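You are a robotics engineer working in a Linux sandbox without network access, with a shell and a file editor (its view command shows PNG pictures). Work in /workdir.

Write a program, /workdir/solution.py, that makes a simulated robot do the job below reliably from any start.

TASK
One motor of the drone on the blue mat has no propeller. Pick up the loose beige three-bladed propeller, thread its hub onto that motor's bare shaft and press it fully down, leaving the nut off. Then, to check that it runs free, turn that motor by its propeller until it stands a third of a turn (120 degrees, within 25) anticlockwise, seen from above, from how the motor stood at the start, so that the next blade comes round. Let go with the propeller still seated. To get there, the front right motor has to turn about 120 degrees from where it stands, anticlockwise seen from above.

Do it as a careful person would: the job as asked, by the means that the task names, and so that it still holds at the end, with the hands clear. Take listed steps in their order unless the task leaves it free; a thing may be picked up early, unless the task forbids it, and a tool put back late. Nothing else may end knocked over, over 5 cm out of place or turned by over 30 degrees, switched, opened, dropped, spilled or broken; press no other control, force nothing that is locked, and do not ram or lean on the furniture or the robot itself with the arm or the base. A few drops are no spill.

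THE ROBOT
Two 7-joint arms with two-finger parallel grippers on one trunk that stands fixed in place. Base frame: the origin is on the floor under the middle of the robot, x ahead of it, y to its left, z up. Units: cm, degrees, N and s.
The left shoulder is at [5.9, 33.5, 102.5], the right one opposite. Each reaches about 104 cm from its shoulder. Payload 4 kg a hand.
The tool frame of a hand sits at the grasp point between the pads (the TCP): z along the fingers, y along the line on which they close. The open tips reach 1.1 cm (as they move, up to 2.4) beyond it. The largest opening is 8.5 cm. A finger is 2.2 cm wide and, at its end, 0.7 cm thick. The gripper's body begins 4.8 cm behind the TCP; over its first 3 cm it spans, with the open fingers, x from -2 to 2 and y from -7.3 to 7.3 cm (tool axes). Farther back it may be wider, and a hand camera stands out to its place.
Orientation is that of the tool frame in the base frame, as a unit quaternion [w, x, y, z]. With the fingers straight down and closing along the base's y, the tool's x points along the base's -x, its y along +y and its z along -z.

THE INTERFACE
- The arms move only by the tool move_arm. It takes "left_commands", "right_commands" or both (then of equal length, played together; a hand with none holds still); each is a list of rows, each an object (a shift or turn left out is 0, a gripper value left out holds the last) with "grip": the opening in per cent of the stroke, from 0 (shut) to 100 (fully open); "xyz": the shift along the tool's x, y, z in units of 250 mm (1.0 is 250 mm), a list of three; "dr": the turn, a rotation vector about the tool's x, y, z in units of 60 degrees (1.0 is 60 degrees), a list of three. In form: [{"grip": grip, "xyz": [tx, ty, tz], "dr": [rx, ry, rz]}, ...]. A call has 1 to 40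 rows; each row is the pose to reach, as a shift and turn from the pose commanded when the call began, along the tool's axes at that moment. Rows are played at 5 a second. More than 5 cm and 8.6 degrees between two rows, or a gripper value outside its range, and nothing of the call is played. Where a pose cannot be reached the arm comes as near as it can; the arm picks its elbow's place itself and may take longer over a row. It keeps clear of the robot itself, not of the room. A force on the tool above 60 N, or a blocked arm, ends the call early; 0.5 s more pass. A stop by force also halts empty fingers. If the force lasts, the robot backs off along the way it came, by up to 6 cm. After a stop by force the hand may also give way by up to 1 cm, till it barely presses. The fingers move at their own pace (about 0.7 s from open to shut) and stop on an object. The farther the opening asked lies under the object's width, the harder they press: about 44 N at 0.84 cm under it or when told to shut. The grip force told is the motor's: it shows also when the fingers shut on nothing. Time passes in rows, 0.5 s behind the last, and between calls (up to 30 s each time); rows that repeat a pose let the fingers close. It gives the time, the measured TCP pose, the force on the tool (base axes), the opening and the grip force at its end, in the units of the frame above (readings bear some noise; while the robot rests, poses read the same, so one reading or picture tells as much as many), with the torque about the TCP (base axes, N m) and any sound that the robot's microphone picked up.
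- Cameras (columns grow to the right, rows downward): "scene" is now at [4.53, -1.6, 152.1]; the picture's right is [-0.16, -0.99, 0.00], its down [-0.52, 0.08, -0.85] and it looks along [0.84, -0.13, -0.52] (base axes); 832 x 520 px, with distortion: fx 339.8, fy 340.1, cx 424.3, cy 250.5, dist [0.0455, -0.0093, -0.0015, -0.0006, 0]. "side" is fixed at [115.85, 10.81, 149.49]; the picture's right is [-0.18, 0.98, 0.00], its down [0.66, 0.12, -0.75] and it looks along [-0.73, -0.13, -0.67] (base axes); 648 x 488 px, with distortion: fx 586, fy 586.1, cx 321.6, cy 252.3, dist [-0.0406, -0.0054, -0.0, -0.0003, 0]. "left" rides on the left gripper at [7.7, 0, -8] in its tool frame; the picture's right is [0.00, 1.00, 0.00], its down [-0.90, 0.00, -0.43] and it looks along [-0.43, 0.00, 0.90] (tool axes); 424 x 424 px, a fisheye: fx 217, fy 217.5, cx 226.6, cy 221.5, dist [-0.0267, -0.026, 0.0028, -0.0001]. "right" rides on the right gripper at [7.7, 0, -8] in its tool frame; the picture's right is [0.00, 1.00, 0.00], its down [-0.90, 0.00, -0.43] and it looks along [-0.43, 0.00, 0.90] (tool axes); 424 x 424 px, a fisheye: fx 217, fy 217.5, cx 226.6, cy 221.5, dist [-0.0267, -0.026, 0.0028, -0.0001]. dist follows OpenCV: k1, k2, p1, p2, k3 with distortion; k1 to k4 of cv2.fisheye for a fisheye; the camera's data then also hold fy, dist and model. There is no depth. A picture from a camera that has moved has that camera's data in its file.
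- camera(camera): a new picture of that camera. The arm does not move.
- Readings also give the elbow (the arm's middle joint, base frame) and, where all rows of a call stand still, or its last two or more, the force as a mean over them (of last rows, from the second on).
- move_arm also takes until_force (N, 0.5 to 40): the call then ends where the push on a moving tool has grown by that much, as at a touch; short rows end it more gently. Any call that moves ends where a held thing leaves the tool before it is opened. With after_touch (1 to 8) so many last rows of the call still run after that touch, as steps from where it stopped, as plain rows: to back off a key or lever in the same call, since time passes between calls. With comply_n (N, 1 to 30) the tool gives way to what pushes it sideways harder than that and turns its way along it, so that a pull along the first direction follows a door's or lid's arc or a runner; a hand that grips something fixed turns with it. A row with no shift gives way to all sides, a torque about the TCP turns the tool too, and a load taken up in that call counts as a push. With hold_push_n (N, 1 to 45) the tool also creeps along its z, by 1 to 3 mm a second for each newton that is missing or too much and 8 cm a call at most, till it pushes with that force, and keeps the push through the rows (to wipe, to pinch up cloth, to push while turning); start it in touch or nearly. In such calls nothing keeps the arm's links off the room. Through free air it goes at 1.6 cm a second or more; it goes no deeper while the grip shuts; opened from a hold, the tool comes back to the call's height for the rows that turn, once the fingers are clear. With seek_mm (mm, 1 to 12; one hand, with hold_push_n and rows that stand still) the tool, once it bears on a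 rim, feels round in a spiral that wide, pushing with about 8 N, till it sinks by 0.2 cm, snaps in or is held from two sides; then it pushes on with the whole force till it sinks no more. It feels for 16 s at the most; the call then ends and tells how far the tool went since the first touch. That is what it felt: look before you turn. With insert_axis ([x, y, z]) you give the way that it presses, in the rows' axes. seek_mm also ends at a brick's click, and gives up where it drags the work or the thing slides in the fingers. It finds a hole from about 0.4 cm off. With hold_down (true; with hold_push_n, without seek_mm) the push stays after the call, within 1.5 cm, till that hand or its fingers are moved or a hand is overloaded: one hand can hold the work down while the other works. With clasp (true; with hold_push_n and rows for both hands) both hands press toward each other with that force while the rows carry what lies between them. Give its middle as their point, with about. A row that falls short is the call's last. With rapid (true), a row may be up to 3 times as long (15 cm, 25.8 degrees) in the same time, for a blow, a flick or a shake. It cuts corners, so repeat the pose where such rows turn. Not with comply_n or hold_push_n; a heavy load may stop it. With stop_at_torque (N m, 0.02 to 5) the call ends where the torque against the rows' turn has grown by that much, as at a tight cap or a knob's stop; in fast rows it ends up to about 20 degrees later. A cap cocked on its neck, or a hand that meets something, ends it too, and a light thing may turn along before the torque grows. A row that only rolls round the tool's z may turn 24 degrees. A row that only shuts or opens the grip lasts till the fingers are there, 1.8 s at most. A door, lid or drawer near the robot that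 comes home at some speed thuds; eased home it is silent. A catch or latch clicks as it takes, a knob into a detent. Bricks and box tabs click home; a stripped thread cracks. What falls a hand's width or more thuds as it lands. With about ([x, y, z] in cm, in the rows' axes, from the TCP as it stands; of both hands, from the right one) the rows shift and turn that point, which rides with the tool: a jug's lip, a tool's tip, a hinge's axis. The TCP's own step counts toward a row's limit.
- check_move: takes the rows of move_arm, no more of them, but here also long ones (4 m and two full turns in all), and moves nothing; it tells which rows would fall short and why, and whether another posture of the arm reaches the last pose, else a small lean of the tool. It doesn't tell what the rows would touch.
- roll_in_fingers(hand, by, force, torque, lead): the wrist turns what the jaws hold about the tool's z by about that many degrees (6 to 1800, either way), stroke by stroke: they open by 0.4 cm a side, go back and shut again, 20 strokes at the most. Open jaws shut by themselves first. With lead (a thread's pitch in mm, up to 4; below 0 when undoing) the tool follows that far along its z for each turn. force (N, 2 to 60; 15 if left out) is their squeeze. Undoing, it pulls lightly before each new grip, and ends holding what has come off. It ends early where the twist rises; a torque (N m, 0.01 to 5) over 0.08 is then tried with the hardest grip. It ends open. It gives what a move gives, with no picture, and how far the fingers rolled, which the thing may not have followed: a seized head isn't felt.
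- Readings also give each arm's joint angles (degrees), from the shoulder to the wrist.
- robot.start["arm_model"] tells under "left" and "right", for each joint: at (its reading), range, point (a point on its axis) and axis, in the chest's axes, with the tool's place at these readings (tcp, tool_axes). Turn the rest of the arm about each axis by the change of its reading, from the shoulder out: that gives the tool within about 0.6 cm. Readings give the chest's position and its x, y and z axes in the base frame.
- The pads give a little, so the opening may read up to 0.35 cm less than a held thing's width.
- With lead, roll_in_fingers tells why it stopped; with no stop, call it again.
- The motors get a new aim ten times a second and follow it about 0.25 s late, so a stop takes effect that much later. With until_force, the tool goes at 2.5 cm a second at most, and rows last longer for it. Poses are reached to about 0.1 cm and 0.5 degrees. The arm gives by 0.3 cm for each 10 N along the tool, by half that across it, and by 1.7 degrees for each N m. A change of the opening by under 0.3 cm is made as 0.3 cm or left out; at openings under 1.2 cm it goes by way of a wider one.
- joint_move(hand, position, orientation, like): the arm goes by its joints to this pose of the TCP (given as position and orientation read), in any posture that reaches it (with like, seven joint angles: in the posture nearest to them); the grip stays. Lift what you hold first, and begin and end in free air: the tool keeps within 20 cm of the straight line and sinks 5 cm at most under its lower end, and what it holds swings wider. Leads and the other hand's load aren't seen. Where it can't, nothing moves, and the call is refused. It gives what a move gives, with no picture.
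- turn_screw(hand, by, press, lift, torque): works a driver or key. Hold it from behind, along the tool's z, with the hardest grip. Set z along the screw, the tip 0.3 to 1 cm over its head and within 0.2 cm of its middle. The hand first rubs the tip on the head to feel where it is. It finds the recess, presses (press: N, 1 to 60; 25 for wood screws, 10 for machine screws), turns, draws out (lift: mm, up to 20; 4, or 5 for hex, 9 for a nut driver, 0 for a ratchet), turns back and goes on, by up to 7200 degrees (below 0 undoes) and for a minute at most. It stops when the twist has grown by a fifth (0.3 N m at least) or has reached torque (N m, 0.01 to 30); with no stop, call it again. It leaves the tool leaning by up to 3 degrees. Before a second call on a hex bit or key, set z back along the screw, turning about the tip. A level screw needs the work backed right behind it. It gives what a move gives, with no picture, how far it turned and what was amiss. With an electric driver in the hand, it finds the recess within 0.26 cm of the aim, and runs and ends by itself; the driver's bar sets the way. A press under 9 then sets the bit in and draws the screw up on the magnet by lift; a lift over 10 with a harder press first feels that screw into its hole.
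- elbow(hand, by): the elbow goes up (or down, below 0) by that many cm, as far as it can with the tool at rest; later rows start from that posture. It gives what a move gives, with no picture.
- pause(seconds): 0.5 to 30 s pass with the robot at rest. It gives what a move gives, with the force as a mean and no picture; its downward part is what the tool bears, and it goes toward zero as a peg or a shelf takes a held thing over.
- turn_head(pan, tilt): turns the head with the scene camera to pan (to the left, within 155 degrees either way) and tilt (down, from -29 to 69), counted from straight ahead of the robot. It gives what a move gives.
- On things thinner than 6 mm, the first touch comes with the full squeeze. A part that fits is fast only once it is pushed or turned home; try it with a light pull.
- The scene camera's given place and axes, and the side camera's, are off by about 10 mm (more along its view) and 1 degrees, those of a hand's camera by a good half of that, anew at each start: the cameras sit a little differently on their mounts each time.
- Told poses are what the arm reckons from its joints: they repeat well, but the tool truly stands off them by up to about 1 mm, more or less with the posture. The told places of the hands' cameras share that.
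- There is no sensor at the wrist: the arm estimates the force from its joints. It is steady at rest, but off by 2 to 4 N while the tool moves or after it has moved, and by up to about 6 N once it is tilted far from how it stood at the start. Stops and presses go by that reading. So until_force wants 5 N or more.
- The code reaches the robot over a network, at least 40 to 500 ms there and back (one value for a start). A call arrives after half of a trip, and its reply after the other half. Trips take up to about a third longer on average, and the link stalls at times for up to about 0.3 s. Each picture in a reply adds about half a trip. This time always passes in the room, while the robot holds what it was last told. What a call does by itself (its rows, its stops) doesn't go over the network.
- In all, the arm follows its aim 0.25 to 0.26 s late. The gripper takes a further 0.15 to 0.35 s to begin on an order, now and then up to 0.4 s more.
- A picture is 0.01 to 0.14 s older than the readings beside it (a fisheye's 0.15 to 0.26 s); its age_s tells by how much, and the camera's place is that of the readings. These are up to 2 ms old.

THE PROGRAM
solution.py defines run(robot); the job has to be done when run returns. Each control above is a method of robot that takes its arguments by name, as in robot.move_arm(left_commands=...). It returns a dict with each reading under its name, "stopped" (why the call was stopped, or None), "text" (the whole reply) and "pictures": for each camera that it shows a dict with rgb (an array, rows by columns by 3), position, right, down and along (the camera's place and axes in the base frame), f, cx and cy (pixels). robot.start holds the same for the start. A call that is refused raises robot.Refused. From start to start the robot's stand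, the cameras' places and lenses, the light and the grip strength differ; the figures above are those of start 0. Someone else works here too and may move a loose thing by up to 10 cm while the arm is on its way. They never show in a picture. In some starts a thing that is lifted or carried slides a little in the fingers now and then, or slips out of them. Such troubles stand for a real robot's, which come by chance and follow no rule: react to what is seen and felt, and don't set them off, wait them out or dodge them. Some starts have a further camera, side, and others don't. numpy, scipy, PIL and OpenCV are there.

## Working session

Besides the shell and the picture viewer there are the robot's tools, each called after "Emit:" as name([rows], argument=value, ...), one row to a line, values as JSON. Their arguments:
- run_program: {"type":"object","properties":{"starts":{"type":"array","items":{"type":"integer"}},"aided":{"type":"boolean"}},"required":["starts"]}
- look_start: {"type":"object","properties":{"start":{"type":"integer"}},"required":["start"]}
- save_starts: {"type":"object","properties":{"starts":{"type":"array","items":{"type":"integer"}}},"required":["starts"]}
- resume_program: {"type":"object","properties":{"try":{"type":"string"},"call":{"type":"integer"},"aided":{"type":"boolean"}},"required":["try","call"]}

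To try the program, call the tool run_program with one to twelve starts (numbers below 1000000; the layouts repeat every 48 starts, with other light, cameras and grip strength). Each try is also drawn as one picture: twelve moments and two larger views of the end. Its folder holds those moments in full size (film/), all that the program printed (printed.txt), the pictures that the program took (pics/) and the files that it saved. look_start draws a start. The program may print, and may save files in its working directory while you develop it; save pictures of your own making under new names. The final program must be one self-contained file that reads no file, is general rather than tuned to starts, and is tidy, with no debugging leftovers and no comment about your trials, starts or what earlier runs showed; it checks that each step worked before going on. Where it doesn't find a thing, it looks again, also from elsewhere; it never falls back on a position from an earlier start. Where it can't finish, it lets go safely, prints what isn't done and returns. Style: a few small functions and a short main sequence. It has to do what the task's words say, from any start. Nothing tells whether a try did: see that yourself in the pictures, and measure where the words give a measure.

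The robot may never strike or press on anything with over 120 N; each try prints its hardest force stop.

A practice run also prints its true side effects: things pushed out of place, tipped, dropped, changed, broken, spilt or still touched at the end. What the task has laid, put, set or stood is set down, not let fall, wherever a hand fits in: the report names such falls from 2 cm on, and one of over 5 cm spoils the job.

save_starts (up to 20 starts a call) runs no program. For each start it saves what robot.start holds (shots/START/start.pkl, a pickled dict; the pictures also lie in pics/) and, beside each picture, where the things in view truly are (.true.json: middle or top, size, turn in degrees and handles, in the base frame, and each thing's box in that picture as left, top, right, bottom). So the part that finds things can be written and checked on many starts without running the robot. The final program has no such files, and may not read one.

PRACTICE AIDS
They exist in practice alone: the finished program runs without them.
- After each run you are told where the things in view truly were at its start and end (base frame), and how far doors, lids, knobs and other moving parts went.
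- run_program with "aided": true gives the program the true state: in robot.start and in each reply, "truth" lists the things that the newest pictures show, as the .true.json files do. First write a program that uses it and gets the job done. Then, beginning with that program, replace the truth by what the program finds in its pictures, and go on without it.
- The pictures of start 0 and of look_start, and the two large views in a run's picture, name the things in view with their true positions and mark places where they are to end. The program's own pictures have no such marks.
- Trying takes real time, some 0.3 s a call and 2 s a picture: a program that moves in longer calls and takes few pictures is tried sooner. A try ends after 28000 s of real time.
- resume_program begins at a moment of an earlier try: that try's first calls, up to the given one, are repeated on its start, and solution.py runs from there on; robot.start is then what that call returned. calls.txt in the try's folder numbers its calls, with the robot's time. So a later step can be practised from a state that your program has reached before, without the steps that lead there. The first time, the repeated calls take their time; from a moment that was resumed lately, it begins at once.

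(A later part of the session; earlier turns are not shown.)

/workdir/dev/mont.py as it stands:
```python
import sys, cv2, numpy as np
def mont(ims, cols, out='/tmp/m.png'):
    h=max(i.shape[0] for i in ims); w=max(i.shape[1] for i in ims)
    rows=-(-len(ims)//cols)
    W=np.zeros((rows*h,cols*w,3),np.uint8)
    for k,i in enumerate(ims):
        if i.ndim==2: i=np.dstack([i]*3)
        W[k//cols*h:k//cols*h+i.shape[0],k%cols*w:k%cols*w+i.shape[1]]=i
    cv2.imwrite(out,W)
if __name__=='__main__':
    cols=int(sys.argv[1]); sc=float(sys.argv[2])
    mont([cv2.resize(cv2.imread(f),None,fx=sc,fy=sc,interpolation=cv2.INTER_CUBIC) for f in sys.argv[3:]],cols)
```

```bash
cd /workdir; wc dev/main.py; cat dev/main.py
```

```text
  626  3653 28597 dev/main.py
"""Thread the loose propeller onto the drone's bare motor, press it home and turn it a third of a turn.

The right hand does the work. It leans forward so that its camera looks straight down on the
fingertips. Lengths are in cm and angles in degrees, in the base frame.
"""
import itertools

import cv2
import numpy as np
from scipy.ndimage import map_coordinates
from scipy.optimize import least_squares, minimize
from scipy.spatial.transform import Rotation

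UP = np.array([0, 0, 1.0])
SHOULDER = np.array([5.9, -33.5, 102.5])
TIP = np.array([-1.1, 0, 2.35])  # lower corner of the shut fingertips, in the tool frame
MOUNT = np.array([[0, 1, 0], [-.903, 0, -.43], [-.43, 0, .903]])  # camera axes from tool axes
TILT = 35  # lean of the hand at which its camera is straight over the fingertips
CLEAR = 13.0  # height over the bench at which the fingertips pass over the drone
BELL = 3.0  # top of the motor's bell over the bench
ON_TIP, SEATED = 2.3, 0.8  # the hub over the bell: resting on the shaft's end, and home
FLATS = 22  # the hand's heading from a blade's at which the pads lie flat on the hub
GOAL = 120


class Unfinished(Exception):
    """A step that could not be done."""


# ---------------------------------------------------------------- geometry

def heading(angle):
    angle = np.radians(angle)
    return np.stack([np.cos(angle), np.sin(angle), 0 * angle], -1)


def bearing(vector):
    return np.degrees(np.arctan2(vector[1], vector[0]))


def wrap(angle, period):
    return (angle + period / 2) % period - period / 2


def turned(yaw, pitch=0, roll=0):
    return Rotation.from_euler('ZYX', [yaw, pitch, roll], degrees=True).as_matrix()


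def lean(yaw, tilt=TILT, roll=0):
    """Tool axes with the fingers leaning from straight down towards yaw, the camera ahead."""
    return turned(yaw, -tilt, 180) @ turned(roll)


def propeller_outline():
    """Points on the propeller's edge, and the outward normals there."""
    r = np.linspace(.9, 6.3, 28)
    stations = [.75, 1.3, 2.2, 3, 4, 5, 6.4]
    right = np.interp(r, stations, [-.26, -.44, -.67, -.65, -.54, -.38, -.13])
    left = np.interp(r, stations, [.29, .47, .67, .72, .71, .65, .46])
    hub, bore = heading(np.arange(30, 91, 10)), heading(np.arange(0, 120, 15))
    points = np.vstack([np.c_[r, right, 0 * r], np.c_[r, left, 0 * r],
                        [[6.52, y, 0] for y in (0, .1, .2, .3)], .675 * hub, .22 * bore])
    normals = np.vstack([[[0, -1, 0]] * 28, [[0, 1, 0]] * 28, [[1, 0, 0]] * 4, hub, -bore])
    return [np.vstack([a @ turned(k).T for k in (0, 120, 240)]) for a in (points, normals)]


def bell_pattern():
    """Points on top of a bare motor, and how bright they are: a rim and six pairs of spokes."""
    x, y = np.mgrid[-1.3:1.31:.05, -1.3:1.31:.05].reshape(2, -1)
    r = np.hypot(x, y)
    across = abs(r * np.sin(wrap(np.arctan2(y, x), np.pi / 3)))
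    bright = np.exp(-(np.minimum(abs(across - .215), abs(r - 1.27)) / .11) ** 2)
    keep = (r > .5) & (r < 1.3)
    return np.c_[x, y, 0 * x][keep], bright[keep]


EDGE, OUTWARD = propeller_outline()
AHEAD = (abs(EDGE[:, 1]) < .45) | (EDGE[:, 0] > 2.2)  # the part of it that the fingers never hide
SPOKES, SHINE = bell_pattern()


# ---------------------------------------------------------------- the robot

class View:
    """A fisheye picture, with layers that bring out the propeller, bare metal and the mat."""

    def __init__(self, picture, correction):
        self.picture = picture
        rgb = picture['rgb'].astype(np.float32)
        self.pale = cv2.GaussianBlur(rgb[..., :2].min(2), (0, 0), .7)
        self.metal = cv2.GaussianBlur(np.log(rgb.min(2) + 10), (0, 0), .5)
        self.grey = 255 * (rgb.mean(2) / 255) ** .6
        self.blue = np.float32((rgb[..., 2] > 1.4 * rgb[..., 0] + 20) & (rgb[..., 1] > rgb[..., 0]))
        self.focal = np.array([picture['f'], picture['fy']])
        self.centre = np.array([picture['cx'], picture['cy']])
        self.place(correction)

    def place(self, correction):
        axes = np.column_stack([self.picture[k] for k in ('right', 'down', 'along')])
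        self.origin = self.picture['position'] + axes @ MOUNT @ correction[:3]
        self.axes = axes @ Rotation.from_rotvec(correction[3:]).as_matrix()

    def stretch(self, angle):
        return np.polyval([*self.picture['dist'][3::-1], 1], angle ** 2)

    def pixels(self, points):
        local = (points - self.origin) @ self.axes
        r = np.linalg.norm(local[..., :2], axis=-1, keepdims=True) + 1e-9
        angle = np.minimum(np.arctan2(r, local[..., 2:]), 1.3)
        return self.centre + self.focal * local[..., :2] * angle * self.stretch(angle) / r

    def rays(self, pixels):
        flat = (pixels - self.centre) / self.focal
        angle = r = np.linalg.norm(flat, axis=-1, keepdims=True) + 1e-9
        for _ in range(8):
            angle = r / self.stretch(angle)
        return np.c_[flat * np.sin(angle) / r, np.cos(angle)] @ self.axes.T

    def sample(self, layer, points):
        pixels = self.pixels(points)
        return map_coordinates(layer, [pixels[..., 1], pixels[..., 0]], order=1)


class Hand:
    """One arm, steered by the lower corner of its fingertips."""

    def __init__(self, robot, side):
        self.robot, self.side, self.correction, self.snaps = robot, side, np.zeros(6), 0
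        self.read(robot.start)

    def read(self, reply):
        w, x, y, z = reply[self.side + '_orientation']
        self.axes = Rotation.from_quat([x, y, z, w]).as_matrix()
        self.tcp = np.array(reply[self.side + '_position'])
        self.tip = self.tcp + self.axes @ TIP
        self.width, self.stopped = reply[self.side + '_width'], reply['stopped']
        self.squeezing = reply[self.side + '_finger_force'] > 5
        self.snaps += 'snap' in reply['text']

    def follow(self, poses, grip=None, **stops):
        """Play a list of (tip, axes), until something stops it."""
        for first in range(0, len(poses), 40):
            rows = [{'xyz': list(self.axes.T @ (tip - axes @ TIP - self.tcp) / 25),
                     'dr': list(Rotation.from_matrix(self.axes.T @ axes).as_rotvec(degrees=True) / 60),
                     **({} if grip is None else {'grip': grip})} for tip, axes in poses[first:first + 40]]
            self.read(self.robot.move_arm(**{self.side + '_commands': rows}, **stops))
            if self.stopped:
                break

    def go(self, tip, axes=None, grip=None, step=3.0, rest=2, **stops):
        way = np.asarray(tip) - self.tip
        turn = Rotation.from_matrix(np.eye(3) if axes is None else self.axes.T @ axes).as_rotvec()
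        count = int(max(np.linalg.norm(way) / step, np.degrees(np.linalg.norm(turn)) / 7)) + 1
        poses = [(self.tip + k * way, self.axes @ Rotation.from_rotvec(k * turn).as_matrix())
                 for k in np.arange(1, count + 1) / count]
        self.follow(poses + poses[-1:] * rest, grip, **stops)

    def shift(self, way, **options):
        self.go(self.tip + way, **options)

    def rise(self, height):
        if self.tip[2] < height - .2:
            self.shift((height - self.tip[2]) * UP, step=1.5, rest=0)

    def grip(self, opening):
        self.shift(0 * UP, grip=opening)

    def look(self, tip=None, axes=None):
        if tip is not None:
            self.go(tip, axes)
        return View(self.robot.camera(camera=self.side)['pictures'][self.side], self.correction)

    def holds_hub(self):
        return 1.0 < self.width < 1.55


class Motor:
    """The middle of the bare motor's top, and how far it has turned since it was first seen."""

    def __init__(self, pose):
        self.top, self.spokes, self.turn, self.lost = pose[:3], pose[3], 0.0, False

    def note(self, pose, expected=0.0):
        """Take in a new sighting. The spokes repeat, so the turn nearest to the expected one is counted."""
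        if np.linalg.norm(pose[:2] - self.top[:2]) < 1:
            expected += wrap(pose[3] - self.spokes - expected, 60)
        self.top, self.spokes, self.turn, self.lost = pose[:3], pose[3], self.turn + expected, False


def facing(point):
    """The hand's easiest heading at a point."""
    return bearing(point[:3] - SHOULDER) - 8


# ---------------------------------------------------------------- seeing

def grid(centre, half, cell):
    """Points of a level square; rows run along x and columns along y."""
    steps = np.arange(-round(half / cell), round(half / cell) + 1) * cell
    return centre + np.dstack([*np.meshgrid(steps, steps, indexing='ij'), np.zeros((len(steps),) * 2)])


def shared_features(views, centre):
    """For each pair of views, the pixels at which both show the same details near centre."""
    cell, found, pairs = .1, [], []
    plane = grid(centre, 24, cell)
    for view in views:
        keys, marks = cv2.SIFT_create(contrastThreshold=.015).detectAndCompute(
            np.uint8(view.sample(view.grey, plane)), None)
        if len(keys) > 10:
            pixels = view.pixels(plane[0, 0] + cell * np.array([[k.pt[1], k.pt[0], 0] for k in keys]))
            keep = np.linalg.norm(pixels - view.centre, axis=1) < 185
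            found.append((view, pixels[keep], marks[keep]))
    for (a, pixels_a, marks_a), (b, pixels_b, marks_b) in itertools.combinations(found, 2):
        good = [m[0] for m in cv2.BFMatcher().knnMatch(marks_a, marks_b, k=2)
                if len(m) == 2 and m[0].distance < .7 * m[1].distance]
        if len(good) > 5:
            pairs.append((a, pixels_a[[m.queryIdx for m in good]], b, pixels_b[[m.trainIdx for m in good]]))
    return pairs


def crossing(a, pixels_a, b, pixels_b):
    """By how many pixels matched rays miss each other, and at what height they pass."""
    ray_a, ray_b, base = a.rays(pixels_a), b.rays(pixels_b), b.origin - a.origin
    normal = np.cross(ray_a, ray_b)
    miss = a.focal[0] * normal @ base / np.linalg.norm(np.c_[np.cross(base, ray_a), np.cross(base, ray_b)], axis=1)
    depth = (np.cross(base, ray_b) * normal).sum(1) / (normal ** 2).sum(1)
    return miss, a.origin[2] + depth * ray_a[:, 2]


def bench_height(pairs):
    miss, height = np.hstack([crossing(*pair) for pair in pairs])
    return np.median(height[abs(miss) < 3])


def calibrate(views, pairs):
    """The error of the camera's mount that makes matched rays meet."""
    def misses(correction):
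        for view in views:
            view.place(correction)
        return np.hstack([crossing(*pair)[0] for pair in pairs])

    correction = np.zeros(6)
    for scale in (2, .4):
        correction = least_squares(misses, correction, loss='cauchy', f_scale=scale).x
    return correction, np.median(abs(misses(correction)))


def likeness(image, points, values, turns, cell):
    """Correlation of a plan image with a pattern, for each of the given turns of it."""
    half, scores = int(abs(points).max() * 1.1 / cell) + 1, []
    for turn in turns:
        total, count = np.zeros((2, 2 * half + 1, 2 * half + 1), np.float32)
        cells = tuple(np.int32(np.round((points @ turned(turn).T)[:, :2].T / cell)) + half)
        np.add.at(total, cells, values)
        np.add.at(count, cells, 1)
        score = cv2.matchTemplate(np.pad(image, half), total / np.maximum(count, 1),
                                  cv2.TM_CCOEFF_NORMED, mask=np.float32(count > 0))
        scores.append(cv2.dilate(np.where(abs(score) < .999, score, 0), np.ones((3, 3))))
    return np.array(scores)


def peaks(scores, plane, turns, count, least):
    """The best few separate matches, as (x, y, z, turn)."""
    best, found = scores.max(0), []
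    while len(found) < count and best.max() > least:
        cell = np.unravel_index(best.argmax(), best.shape)
        found.append(np.r_[plane[cell], turns[scores[:, cell[0], cell[1]].argmax()]])
        log('peak', found[-1], best.max())
        best[np.linalg.norm(plane - plane[cell], axis=2) < 3] = -1
    return found


def climb(score, pose, steps):
    """Raise score(pose) by varying the entries that have a step; returns the score and the pose."""
    moves = np.diag(steps)[np.nonzero(steps)]
    simplex = np.vstack([np.zeros(len(moves)), np.eye(len(moves))])
    best = minimize(lambda x: -score(pose + x @ moves), simplex[0], method='Nelder-Mead',
                    options={'initial_simplex': simplex, 'xatol': .01, 'fatol': .01})
    return -best.fun, pose + best.x @ moves


def fit_propeller(views, guesses, steps, part=slice(None), gaps=(.25, .08)):
    """Contrast across the outline, and the pose (x, y, z, yaw, pitch, roll) where it is highest."""
    def contrast(pose):
        sides = (EDGE + np.multiply.outer([-gap, gap], OUTWARD))[:, part] @ turned(*pose[3:]).T + pose[:3]
        return np.mean([np.subtract(*view.sample(view.pale, sides)) for view in views])

    fits = []
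    for pose in guesses:
        for gap in gaps:
            score, pose = climb(contrast, pose, steps)
        fits.append((score, pose))
    return max(fits, key=lambda fit: fit[0])


def spoke_match(view, pose, cover=None):
    """Correlation with a motor's top at (x, y, z, turn), leaving out what a propeller at cover hides."""
    points = SPOKES @ turned(pose[3]).T + pose[:3]
    shown = np.ones(len(points), bool)
    if cover is not None:
        above = points + (view.origin - points) * SEATED / (view.origin[2] - pose[2]) - cover[:3]
        r, side = np.linalg.norm(above[:, :2], axis=1), np.radians(wrap(bearing(above.T) - cover[3], 120))
        shown = (r > .8) & (abs(r * np.sin(side)) > .5) & (np.linalg.norm(SPOKES, axis=1) < 1.12)
    return np.corrcoef(view.sample(view.metal, points[shown]) + 1e-6 * SHINE[shown], SHINE[shown])[0, 1]


def fit_motor(views, place, steps=(.1, .1, .2, 4), cover=None):
    """The best match with a motor's top near place, and its pose."""
    def match(pose):
        return np.mean([spoke_match(view, pose, cover) for view in views])

    return max((climb(match, np.r_[place, turn], steps) for turn in range(0, 60, 10)), key=lambda fit: fit[0])


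def mat_area(view, plane):
    """Which cells of the plane are blue, and which lie within the outline of the largest blue patch."""
    blue = np.uint8(view.sample(view.blue, plane) > .5)
    patches = cv2.findContours(cv2.morphologyEx(blue, cv2.MORPH_OPEN, np.ones((5, 5))),
                               cv2.RETR_EXTERNAL, cv2.CHAIN_APPROX_SIMPLE)[0]
    inside = np.zeros_like(blue)
    if patches:
        cv2.fillConvexPoly(inside, cv2.convexHull(max(patches, key=cv2.contourArea)), 1)
    return blue > 0, inside > 0


def spot_motor(views, centre):
    """The likeliest places of a bare motor: on the mat, itself not blue but with the mat showing round it."""
    cell, turns, scores = .1, np.arange(0, 60, 10), []
    plane = grid(centre + BELL * UP, 22, cell)
    for view in views:
        blue, inside = mat_area(view, plane)
        own, around = (cv2.blur(np.float32(blue), (size, size)) for size in (15, 81))
        scores.append((inside & (own < .2) & (around > .5)) * likeness(view.sample(view.metal, plane), SPOKES, SHINE, turns, cell))
    return peaks(np.sort(scores, axis=0)[-3:].mean(0), plane, turns, 2, .2)


def spot_propeller(views, centre, half):
    """The likeliest poses of a propeller that lies at the height of centre."""
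    cell, turns = .2, np.arange(0, 120, 5)
    plane = grid(centre, half, cell)
    points, values = np.vstack([EDGE - .3 * OUTWARD, EDGE + .45 * OUTWARD]), np.repeat([1, 0], len(EDGE))
    scores = [likeness(view.sample(view.pale, plane), points, values, turns, cell) for view in views]
    return [np.r_[peak, 0, 0] for peak in peaks(np.mean(scores, 0), plane, turns, 3, .4)]


# ---------------------------------------------------------------- finding things

def find_mat(hand):
    """The middle of the blue mat, at the height of the bench."""
    hand.go([48, -18, 106], lean(90, 0), rest=0)
    for across in (-8, 12, -28):
        views = [hand.look([60, across + side, 104], lean(20, 28)) for side in (7, -7)]
        below = hand.tip + [18, 7, -24]
        pairs = shared_features(views, below)
        if pairs:
            plane = grid(np.r_[below[:2], bench_height(pairs)], 45, .3)
            inside = mat_area(views[1], plane)[1]
            if inside.sum() * .3 ** 2 > 300:
                return plane[inside].mean(0)
    raise Unfinished('the blue mat was not found')


def survey(hand, mat):
    """Look at the mat from varied poses to calibrate the camera; returns the views and the bench's height."""
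    yaw = facing(mat) + 10
    over = mat + turned(yaw) @ [-11, 5, CLEAR]
    poses = [([0, 0, 2], 0, 35, 50), ([-3, 0, 2], 0, 35, -50), ([-4, 0, 0], 0, 22, 0),
             ([4, 0, 0], 0, 45, 0), ([0, -4, 0], -35, 38, 0), ([0, 4, 0], 35, 38, 0)]
    for higher in (0, 3):
        views = [hand.look(over + way + higher * UP, lean(yaw + turn, tilt, roll)) for way, turn, tilt, roll in poses]
        pairs = shared_features(views, over - CLEAR * UP)
        if len(pairs) > 5:
            correction, miss = calibrate(views, pairs)
            log('calib', correction[:3], np.degrees(correction[3:]), miss, sum(len(p[1]) for p in pairs), bench_height(pairs))
            if miss < .6:
                hand.correction = correction
                return views, bench_height(pairs)
    raise Unfinished('the hand camera could not be calibrated')


def measure_motor(hand, place):
    """The bare motor's pose (or None) from two close views, between the blades of a held propeller."""
    yaw = facing(place)
    views = [hand.look(place + 3.5 * UP - 4.2 * heading(yaw - FLATS + gap), lean(yaw)) for gap in (60, -60)]
    score, pose = fit_motor(views, place)
    log('motor', score, pose)
    return pose if score > .4 else None, views[-1]


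def find_motor(hand, mat, views=()):
    """The pose of the bare motor, confirmed from close by."""
    for aside in ([-8, 8], [-8, -8], [2, 0], [-12, 0]):
        if not views:
            hand.rise(mat[2] + CLEAR)
            views = [hand.look(mat + [aside[0], aside[1] + side, CLEAR], lean(facing(mat))) for side in (-4, 4)]
        for guess in spot_motor(views, mat):
            hand.rise(mat[2] + CLEAR)
            hand.go(np.r_[guess[:2], mat[2] + CLEAR], lean(facing(guess)), grip=20, rest=0)
            hand.go(guess[:3] + 4 * UP, step=1.5, rest=0)
            pose, _ = measure_motor(hand, guess[:3])
            if pose is not None:
                return pose
        views = ()
    raise Unfinished('the bare motor was not found')


def find_propeller(hand, bench):
    """The pose of the loose propeller; those on the motors stand higher."""
    hand.rise(bench + CLEAR)
    here = hand.tip
    for aside in ([-10, 4], [-16, 16], [-16, -12], [2, 10], [0, -6]):
        over = here + [*aside, 0]
        over[0] = max(over[0], 55)
        views = [hand.look(over + [0, side, 0], lean(facing(over))) for side in (-4, 4)]
        for guess in spot_propeller(views, np.r_[over[:2], bench], 28):
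            score, pose = fit_propeller(views, [guess], [.2, .2, .4, 3, 5, 5], gaps=(.4, .15))
            log('prop', guess[:4], score, pose)
            if score > 25 and pose[2] < bench + 2.7:
                return pose
    raise Unfinished('the loose propeller was not found')


def hub_in_hand(hand, view):
    """The held hub, from the fingertips in tool axes, and the hand's tilt that levels it; None if it sits badly."""
    yaw = bearing(hand.axes[:, 2])
    guesses = [np.r_[hand.tip + .25 * UP - .2 * heading(yaw), yaw - turn, pitch, 0]
               for turn in (5, FLATS, 35) for pitch in (-8, 8)]
    score, pose = fit_propeller([view], guesses, [.15, .15, 0, 3, 3, 0], AHEAD)
    log('in hand', hand.width, score, turned(-yaw) @ (pose[:3] - hand.tip), pose[3] - yaw, pose[4])
    if score > 22 and abs(pose[4]) < 18 and np.linalg.norm(pose[:3] - hand.tip) < 1:
        return hand.axes.T @ (pose[:3] - hand.tip), TILT + pose[4] - np.clip(pose[4], -3, 3)
    return None


def check_seat(hand, motor, expected_yaw=None, expected_turn=0):
    """The yaw of the propeller if it sits level on the motor, else None. Brings the motor's turn up to date."""
    hand.rise(motor.top[2] + 4)
    hand.grip(70)
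    yaw = facing(motor.top)
    for back in (-2.5, -5):
        views = [hand.look(motor.top + turned(yaw) @ [back, side, 4.5], lean(yaw)) for side in (-2, 3)]
        for guess in spot_propeller(views, motor.top + SEATED * UP, 8)[:1]:
            score, pose = fit_propeller(views, [guess], [.15, .15, .3, 3, 3, 3])
            match, seen = fit_motor(views, np.r_[pose[:2], motor.top[2]], (0, 0, 0, 4), pose)
            log('on motor', score, pose[:3] - motor.top, pose[3:], match, seen[3])
            if score > 15 and match > .3 and 0 < pose[2] - motor.top[2] < ON_TIP - .4 and abs(pose[4:]).max() < 10:
                ahead = 0 if expected_yaw is None else wrap(pose[3] - expected_yaw, 120)
                motor.note(seen, expected_turn + ahead)
                return pose[3]
    return None


def away_from_drone(view, motor):
    """The heading from the drone's body to the motor."""
    plane = grid(motor.top, 14, .3)
    blue, inside = mat_area(view, plane)
    return bearing((motor.top - plane[inside & ~blue]).sum(0))


# ---------------------------------------------------------------- the steps

def pick(hand, pose):
    """Take the hub between the fingertips, astride one blade. Tells whether it is held."""
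    yaw = facing(pose) + wrap(pose[3] + FLATS - facing(pose), 120)
    hand.go(np.r_[pose[:2], hand.tip[2]], lean(yaw), grip=50, rest=0)
    views = [hand.look(pose[:3] + turned(yaw) @ way, lean(yaw)) for way in ([-1, 3, 7], [-1, -3, 7], [-1, 0, 4])]
    pose = np.r_[pose[:3], Rotation.from_matrix(
        turned(*pose[3:]) @ turned(yaw - FLATS - pose[3])).as_euler('ZYX', degrees=True)]
    score, pose = fit_propeller(views, [pose], [.15, .15, .3, 3, 3, 3])
    still_there, pose = fit_propeller(views[-1:], [pose], [.03, .03, 0, .5, 0, 0], gaps=(.08,))
    log('close', score, still_there, pose)
    if min(score, still_there) < 22:
        return False
    frame = turned(*pose[3:]) @ turned(FLATS)
    axes, ahead, up = frame @ lean(0), frame[:, 0], frame[:, 2]
    hand.go(pose[:3] + .5 * ahead + 1.0 * up, axes, grip=19)
    hand.go(pose[:3] + .5 * ahead - 1.1 * up, axes, step=.08, rest=0, until_force=5)
    pinch = pose[:3] + max((hand.tip - pose[:3]) @ up + .22, -.4) * up
    log('touch', hand.tip - pose[:3], hand.tip[2], hand.stopped)
    hand.go(pinch + .5 * ahead, axes, rest=1)
    hand.go(pinch - .1 * ahead, axes, step=.08, rest=1)
    hand.grip(0)
    log('gripped', hand.width, hand.tip - pose[:3])
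    return hand.holds_hub()


def lower_hub(hand, hub, tilt, target):
    """Bring the hub over target, on the bell's top, and lower it till it touches. Tells whether it slid on."""
    def height():
        return (hand.tip + hand.axes @ hub - target)[2]

    axes, hover = lean(facing(target), tilt), ON_TIP + .4
    hand.go(target + (hover + .6) * UP - axes @ hub, axes)
    errors = []  # log
    for _ in range(9):
        # The joints stick in small sideways steps, so each correction ends with a run downwards.
        error = target + hover * UP - hand.tip - hand.axes @ hub
        errors.append(error[:2])  # log
        if not hand.holds_hub() or (np.linalg.norm(error[:2]) < .035 and abs(error[2]) < .2):
            break
        hand.follow([(hand.tip + error * [.6, .6, 1] + rise * UP, hand.axes) for rise in (.4, .8, .8, .6, .4, .2, .1, 0)])
    for force in (5, 8):
        if hand.holds_hub() and (force == 5 or ON_TIP - .7 < height() < ON_TIP - .35 or height() > ON_TIP + .3):
            hand.shift((SEATED + .25 - height()) * UP, step=.06, rest=0, until_force=force)
    log('lowered', np.int32(100 * np.array(errors)).tolist(), hand.tip + hand.axes @ hub - target, hand.width, hand.stopped)
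    return height() < ON_TIP - .7


def thread(hand, motor):
    """Feel for the shaft with the held hub, round the place where it is seen. Tells whether it slid on."""
    offsets = [0 * UP] * 2 + [r * heading(a) for r in (.08, .16) for a in (180, 0, 240, 60, 300, 120)]
    for offset in offsets:
        hand.rise(motor.top[2] + 3.5)
        if not hand.holds_hub():
            return False
        pose, view = measure_motor(hand, motor.top)
        motor.lost = pose is None and hand.holds_hub()
        held = hub_in_hand(hand, view) if pose is not None and hand.holds_hub() else None
        if held is None:
            return False
        motor.note(pose)
        if lower_hub(hand, *held, motor.top + offset - .04 * heading(facing(motor.top))):
            return True
    return False


def release(hand):
    hand.grip(22)
    hand.shift(.3 * heading(bearing(hand.axes[:, 2])), rest=0)
    hand.shift(2.5 * UP, step=.8, rest=0)


def set_down(hand, place):
    """Put what the fingers hold back on the bench, and let go."""
    if hand.width > .1 and hand.squeezing:
        hand.rise(place[2] + 7)
        hand.go(np.r_[place[:2], hand.tip[2]], lean(facing(place)), rest=0)
        hand.go(place[:3] + 1.5 * UP, step=1.5, rest=0, until_force=6)
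        hand.go(place[:3] - .8 * UP, step=.1, rest=0, until_force=5)
        hand.shift(.1 * UP, rest=0)
    release(hand)


def mount(hand, mat, motor):
    """Fetch the propeller and thread it onto the shaft, again if it is lost on the way. Returns its yaw there."""
    home = None
    for _ in range(7):
        if motor.lost:
            motor.note(find_motor(hand, mat))
        pose = find_propeller(hand, mat[2])
        home = pose if home is None else home
        if pick(hand, pose) and thread(hand, motor):
            release(hand)
        else:
            set_down(hand, home)
        if np.linalg.norm(hand.tip[:2] - motor.top[:2]) < 3:
            yaw = check_seat(hand, motor)
            if yaw is not None:
                return yaw
    raise Unfinished('the propeller did not go onto the shaft')


def press(hand, motor):
    """Push on the hub on both sides of the shaft, harder each time, until it snaps home."""
    for force in (12, 18, 26):
        hand.go(motor.top + 2.8 * UP, lean(facing(motor.top)), grip=10)
        hand.go(motor.top + 1.5 * UP, step=.3, until_force=8)
        hand.shift(-3 * UP, step=.08, rest=0, until_force=force)
        down = hand.tip[2] - motor.top[2] < SEATED + .6
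        log('pressed', hand.tip - motor.top, hand.width, hand.stopped, hand.snaps)
        # The fingers open before they lift, lest they have closed on the shaft.
        hand.follow([(hand.tip + rise * UP, hand.axes) for rise in (.1, .2, .3, .3, .3, .3)], grip=24)
        hand.rise(motor.top[2] + 2.8)
        if down and hand.snaps:
            return
    if not down:
        raise Unfinished('the hub did not go fully down')


def push_blade(hand, motor, yaw, by, side):
    """Sweep with a fingertip the blade whose way lies most towards side."""
    way, axes = np.sign(by), lean(facing(motor.top))
    angles = np.linspace(yaw - 45 * way, yaw + by - 17 * way, int(abs(by) / 4) + 8)
    angles += side + wrap(angles.mean() - side, 120) - angles.mean()
    arc = motor.top + 4 * heading(angles) + .15 * UP
    hand.go(arc[0] + 3.2 * UP, axes, grip=0)
    hand.go(arc[0], axes, step=.8, rest=0, until_force=6)
    if not hand.stopped:
        hand.follow([(tip, axes) for tip in [*arc, *arc[:-5:-1]]], until_force=10)
    log('pushed', angles[0], by, hand.stopped)


def turn(hand, motor, yaw, side):
    """Turn the motor by its propeller, last seen at yaw, until it stands at the goal."""
    by = 0
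    for _ in range(6):
        yaw = check_seat(hand, motor, yaw + by, by)
        if yaw is None:
            raise Unfinished('the propeller is not seated')
        by = GOAL - motor.turn
        log('to go', by)
        if abs(by) < 9:
            return
        push_blade(hand, motor, yaw, by, side)
    raise Unfinished('the motor did not follow its propeller')


def run(robot):
    hand, undone = Hand(robot, 'right'), ['threading the propeller', 'pressing it down', 'turning the motor']
    try:
        Hand(robot, 'left').go([38, 38, 112], rest=0)
        mat = find_mat(hand)
        views, mat[2] = survey(hand, mat)
        motor = Motor(find_motor(hand, mat, views))
        side = away_from_drone(views[0], motor)
        log('side', side)
        yaw = mount(hand, mat, motor)
        undone.pop(0)
        press(hand, motor)
        undone.pop(0)
        turn(hand, motor, yaw, side)
        print(f'Done: the propeller is seated and the motor has turned by {motor.turn:.0f} degrees.')
    except (Unfinished, robot.Refused) as reason:
        print(f'Not done: {", ".join(undone)} ({reason}).')
    hand.shift(10 * UP)
```

```bash
cd /workdir; cat dev/dbg.py; cat dev/vw.py; cat dev/trouble.py; ls runs | tail -30
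```

```text
# ---- development hooks
import pickle as _pk, time as _time
np.set_printoptions(precision=2, suppress=True, linewidth=200)
_T = {'truth': '', 'views': [], 't': 0, 'q': None}
def log(*a):
    a = [round(float(x), 2) if isinstance(x, (float, np.floating)) else x for x in a]
    a = [x[:60] if isinstance(x, str) else x for x in a]
    print(f"{_T['t']:.0f}s#{len(_T['views'])}", *a, _T['truth'], file=open('log.txt', 'a'))
    _T['truth'] = ''
_look, _read = Hand.look, Hand.read
def _rd(self, r):
    _read(self, r); _T['t'] = r['time']; _T['q'] = r['right_joint angles']
    _T.setdefault('j6', []).append(r['right_elbow'][1])
    _T['F'] = np.array(r['right_force'])
    if r['stopped'] and 'as much as was asked' not in r['stopped']: log('STOP', r['stopped'][20:80], r['stopped'][80:140], self.tip)
    elif r['stopped']: self.stopped = f"touch F{_T['F']}"
    snd = [l for l in r['text'].split('\n') if 'sound' in l or 'hear' in l]
    if snd: log('SOUND', *snd)
def _lk(self, tip=None, axes=None):
    if tip is not None:
        self.go(tip, axes)
        if np.linalg.norm(self.tip - tip) > .5: log('SHORT', tip, self.tip, np.array(_T['q']))
    r = self.robot.camera(camera=self.side); tr = r.get('truth', [])
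    c = [t for t in tr if t['name'] == 'propeller']; m = [t for t in tr if t['name'] == 'front right motor']
    if m: _T.setdefault('m0', m[0]['centre'])
    if 'm0' in _T: c = [t for t in c if t['centre'][2] < 83.9 or (t['centre'][0] < _T['m0'][0] + 8 and t['centre'][1] > _T['m0'][1] - 10)]
    if tr: _T['truth'] = '| T ' + ' '.join(f"{t['centre']} y{t['yaw']} t{t.get('tilt')}" for t in c[:1]) + ''.join(f" M{t['centre'][:2]} {t['now']}" for t in m)
    _T['views'].append(dict(pic=r['pictures'][self.side], corr=self.correction, tip=self.tip, axes=self.axes, width=self.width, truth=tr, q=_T['q']))
    return View(r['pictures'][self.side], self.correction)
Hand.look, Hand.read = _lk, _rd
_run = run
def run(robot):
    t0 = _time.process_time()
    try: _run(robot)
    finally:
        _pk.dump(_T['views'], open('views.pkl', 'wb')); log('cpu', round(_time.process_time() - t0), 'elbow y', max(_T.get('j6', [0])), min(_T.get('j6', [0])))
import sys; sys.path[:0]=['/workdir','/workdir/dev']
import pickle, numpy as np, cv2, importlib.util
from mont import mont
sp=importlib.util.spec_from_file_location('S','/workdir/dev/main.py'); S=importlib.util.module_from_spec(sp); sp.loader.exec_module(S); S.log=print
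np.set_printoptions(precision=2,suppress=True,linewidth=200)
def load(run):
    D=pickle.load(open(f'/workdir/runs/{run}/views.pkl','rb'))
    out=[]
    for d in D:
        v=S.View(d['pic'],d['corr']); v.d=d; out.append(v)
    return out
def plan(v,c,half,res):
    uv=v.pixels(S.grid(np.array(c[:3],float),half,res))[::-1,::-1].astype(np.float32)
    return np.ascontiguousarray(cv2.remap(v.picture['rgb'],np.ascontiguousarray(uv[...,0]),np.ascontiguousarray(uv[...,1]),cv2.INTER_CUBIC)[...,::-1])
def raw(v): return np.ascontiguousarray(v.picture['rgb'][...,::-1])
if __name__=='__main__':
    V=load(sys.argv[1]); ks=[int(k) for k in sys.argv[2:]]
    mont([cv2.putText(raw(V[k-1]),str(k),(5,20),0,.7,(0,255,0),2) for k in ks],min(3,len(ks)))

# ---- injected troubles (development only)
import os as _os
_seed = int(round(sum(1000 * abs(x) for x in [0])))
_pick, _thread, _find, _measure, _follow = pick, thread, find_propeller, measure_motor, Hand.follow
_S = {'picks': 0}
def pick(hand, pose):
    ok = _pick(hand, pose); _S['picks'] += 1
    rng = np.random.default_rng(int(abs(hand.correction[0]) * 1e7))
    if ok and _S['picks'] == 1 and MODE == 'move':
        a = rng.uniform(0, 360); to = pose[:3] + rng.uniform(6, 10) * heading(a); yaw = facing(to) + rng.uniform(-60, 60)
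        hand.rise(84.5); hand.go(np.r_[to[:2], 84.5], lean(yaw)); hand.go(to + 1.2 * UP, until_force=6); hand.go(to - .8 * UP, step=.1, rest=0, until_force=5); hand.shift(.1 * UP)
        log('MOVED', to, yaw - 22, hand.tip[2]); release(hand)
        _S['home'] = to
        return False
    if ok and _S['picks'] == 1 and MODE == 'drop':
        f = rng.choice([.3, .6, .8, .9, 1.0]); m = np.array(_T['m0']) + [0, 0, 4] + rng.uniform(-2.5, 2.5, 3) * [1, 1, 0]
        hand.rise(87); hand.go(hand.tip + f * (m - hand.tip), lean(facing(m)), rest=0); hand.grip(22); hand.grip(0); hand.look(); log('DROPPED', f, hand.tip - m, hand.tip)
    return ok
016_start7
016_start8
016_start9
017_start9
018_start9
019_start9
020_start12
020_start13
020_start14
020_start15
020_start16
020_start17
020_start18
020_start19
021_start101
021_start202
021_start303
021_start404
021_start505
021_start606
022_start1031
022_start20
022_start21
022_start22
022_start23
022_start24
022_start250008
022_start40123
022_start5077
022_start777777
```

```bash
cd /workdir; cat runs/022_start20/log.txt | cut -c1-220; echo ------; cat runs/022_start23/log.txt | cut -c1-220
```

```text
32s#8 calib [-0.6   0.42  0.05] [-0.15 -0.49 -0.06] 0.24 1257 80.87 
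32s#8 peak [ 79.94 -26.16  83.87   0.  ] 0.41 
32s#8 peak [ 93.24 -26.46  83.87  50.  ] 0.24 
44s#10 motor 0.4 [ 79.83 -26.05  83.72  -2.06] 
44s#10 side 166.82 
50s#12 peak [65.93  4.27 80.87  5.  ] 0.87 
50s#12 peak [ 80.93 -27.13  80.87  35.  ] 0.57 
50s#12 peak [ 81.73 -35.13  80.87  95.  ] 0.41 
50s#12 prop [65.93  4.27 80.87  5.  ] 42.15 [66.08  4.58 80.63  2.75 -2.48  0.02] 
58s#15 close 51.07 57.1 [65.99  4.8  80.41  2.64 -2.53  2.25] 
65s#15 touch [ 0.53  0.27 -0.28] 80.12 touch F[-0.5  0.2  2.4] 
70s#15 gripped 1.24 [-0.1  -0.02 -0.11] 
78s#17 motor 0.41 [ 79.81 -26.03  83.65  -3.11] 
78s#17 in hand 1.24 41.54 [-0.2   0.03  0.25] -20.1 0.56 
86s#17 lowered [[-3, 5], [0, 0]] [-0.02 -0.01  2.04] 1.24 touch F[-0.6 -0.5  3. ] 
91s#19 motor 0.38 [ 79.78 -26.07  83.59  -3.09] 
116s#21 peak [ 90.44 -24.96  83.87  40.  ] 0.28 
116s#21 peak [93.74 -7.36 83.87  0.  ] 0.23 
124s#23 motor 0.35 [ 90.53 -24.88  83.63  41.37] 
134s#24 SHORT [92.54 -3.33 87.37] [91.92 -5.26 87.3 ] [ 20.7  78.9  38.4   1.4 -31.4  65.7 -12. ] 
134s#25 motor 0.35 [93.88 -7.15 83.66  0.65] 
143s#27 peak [ 89.74 -26.56  83.87  10.  ] 0.26 
150s#29 motor 0.29 [ 89.83 -26.55  83.81   6.17] 
157s#30 SHORT [ 95.04 -23.16  93.87] [ 94.91 -25.84  93.8 ] [  7.8  73.7  53.7   1.9 -47.1  70.3 -10.2] 
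162s#33 peak [ 90.44 -24.96  83.87  40.  ] 0.22 
162s#33 peak [93.84 -7.46 83.87  0.  ] 0.2 
170s#35 motor 0.36 [ 90.52 -24.92  83.68  41.42] 
180s#36 SHORT [92.64 -3.43 87.37] [92.05 -5.41 87.33] [ 21.2  78.7  56.4   2.  -49.2  65.8 -11.8] 
180s#37 motor 0.36 [93.91 -7.14 83.48 59.74] 
182s#37 cpu 11 elbow y -11.69 -34.9 
------
32s#8 calib [-0.11  0.02  0.5 ] [0.06 0.18 0.07] 0.15 2304 80.53 
32s#8 peak [ 75.14 -13.16  83.53  40.  ] 0.49 
32s#8 peak [ 74.24 -21.86  83.53  50.  ] 0.23 
43s#10 motor 0.74 [ 75.2  -13.02  83.54  39.84] 
43s#10 side 120.8 
49s#12 peak [60.73 -0.46 80.53  0.  ] 0.74 
49s#12 prop [60.73 -0.46 80.53  0.  ] 59.0 [60.86 -0.31 80.34  2.37 -3.13  2.94] 
57s#15 close 54.92 62.47 [60.88 -0.32 80.43  2.81 -1.99  1.3 ] 
64s#15 touch [ 0.45  0.21 -0.36] 80.07 touch F[-2.3  0.5  0.3] 
70s#15 gripped 1.23 [-0.02 -0.   -0.16] 
76s#17 motor 0.76 [ 75.19 -13.04  83.65  39.63] 
76s#17 in hand 1.21 60.15 [-0.27 -0.02  0.25] -27.09 6.78 
84s#17 STOP ght hand): the held thing left the tool; the commanded pose  is now the measured one [ 75.46 -12.99  86.03] 
84s#17 lowered [[-7, 7], [-2, -7], [-1, 0]] [ 0.03 -0.01  2.61] 0.0 stopped in row 5 (right hand): the held thing left the tool; 
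85s#17 STOP ght hand): the held thing left the tool; the commanded pose  is now the measured one [ 75.44 -13.03  87.11] 
94s#19 peak [ 75.99 -13.44  84.45 100.  ] 0.52 
94s#19 on motor 12.56 [ 0.75 -0.56  0.96] [ 95.58   6.63 -21.44] 0.18 -4.44 
98s#21 peak [ 76.19 -13.24  84.45 100.  ] 0.5 
98s#21 on motor 13.56 [ 1.49 -0.3   0.24] [94.74 -4.87  4.29] 0.17 0.75 
116s#27 peak [ 77.4  -32.27  80.53  35.  ] 0.5 
116s#27 peak [ 72.6  -17.47  80.53  40.  ] 0.43 
116s#27 peak [ 77.6  -12.67  80.53 105.  ] 0.42 
116s#27 prop [ 77.4  -32.27  80.53  35.  ] 38.35 [ 74.58 -31.    84.33  32.03  -0.57  -0.43] 
116s#27 prop [ 72.6  -17.47  80.53  40.  ] 16.71 [ 71.37 -17.8   82.32  45.64 -28.85   6.99] 
116s#27 prop [ 77.6  -12.67  80.53 105.  ] 17.96 [ 75.93 -13.61  83.   101.02  22.46   3.01] 
122s#29 peak [ 91.08 -15.27  80.53 105.  ] 0.56 
122s#29 prop [ 91.08 -15.27  80.53 105.  ] 24.72 [ 88.49 -13.08  84.63 104.31   2.05  -0.64] 
128s#31 peak [ 91.08 -33.47  80.53  75.  ] 0.56 
128s#31 peak [ 74.88 -33.47  80.53  35.  ] 0.55 
128s#31 peak [ 91.28 -13.07  80.53 105.  ] 0.53 
128s#31 prop [ 91.08 -33.47  80.53  75.  ] 22.81 [ 88.01 -31.53  84.53  78.75  -4.11  -3.05] 
128s#31 prop [ 74.88 -33.47  80.53  35.  ] 41.62 [ 74.68 -30.97  84.43  32.31  -1.13  -0.47] 
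128s#31 prop [ 91.28 -13.07  80.53 105.  ] 28.06 [ 88.64 -13.47  84.39 105.77  -1.72  -1.88] 
131s#31 cpu 11 elbow y -15.08 -43.01 
```

```bash
cd /workdir; ls runs/022_start20; cat runs/022_start20/printed.txt | head -30; python3 dev/vw.py 022_start20 3 4 5 7 9 10
```

```text
calls.txt
film
film.png
log.txt
pics
printed.txt
solution.py
views.pkl
Not done: threading the propeller, pressing it down, turning the motor (the bare motor was not found).
```

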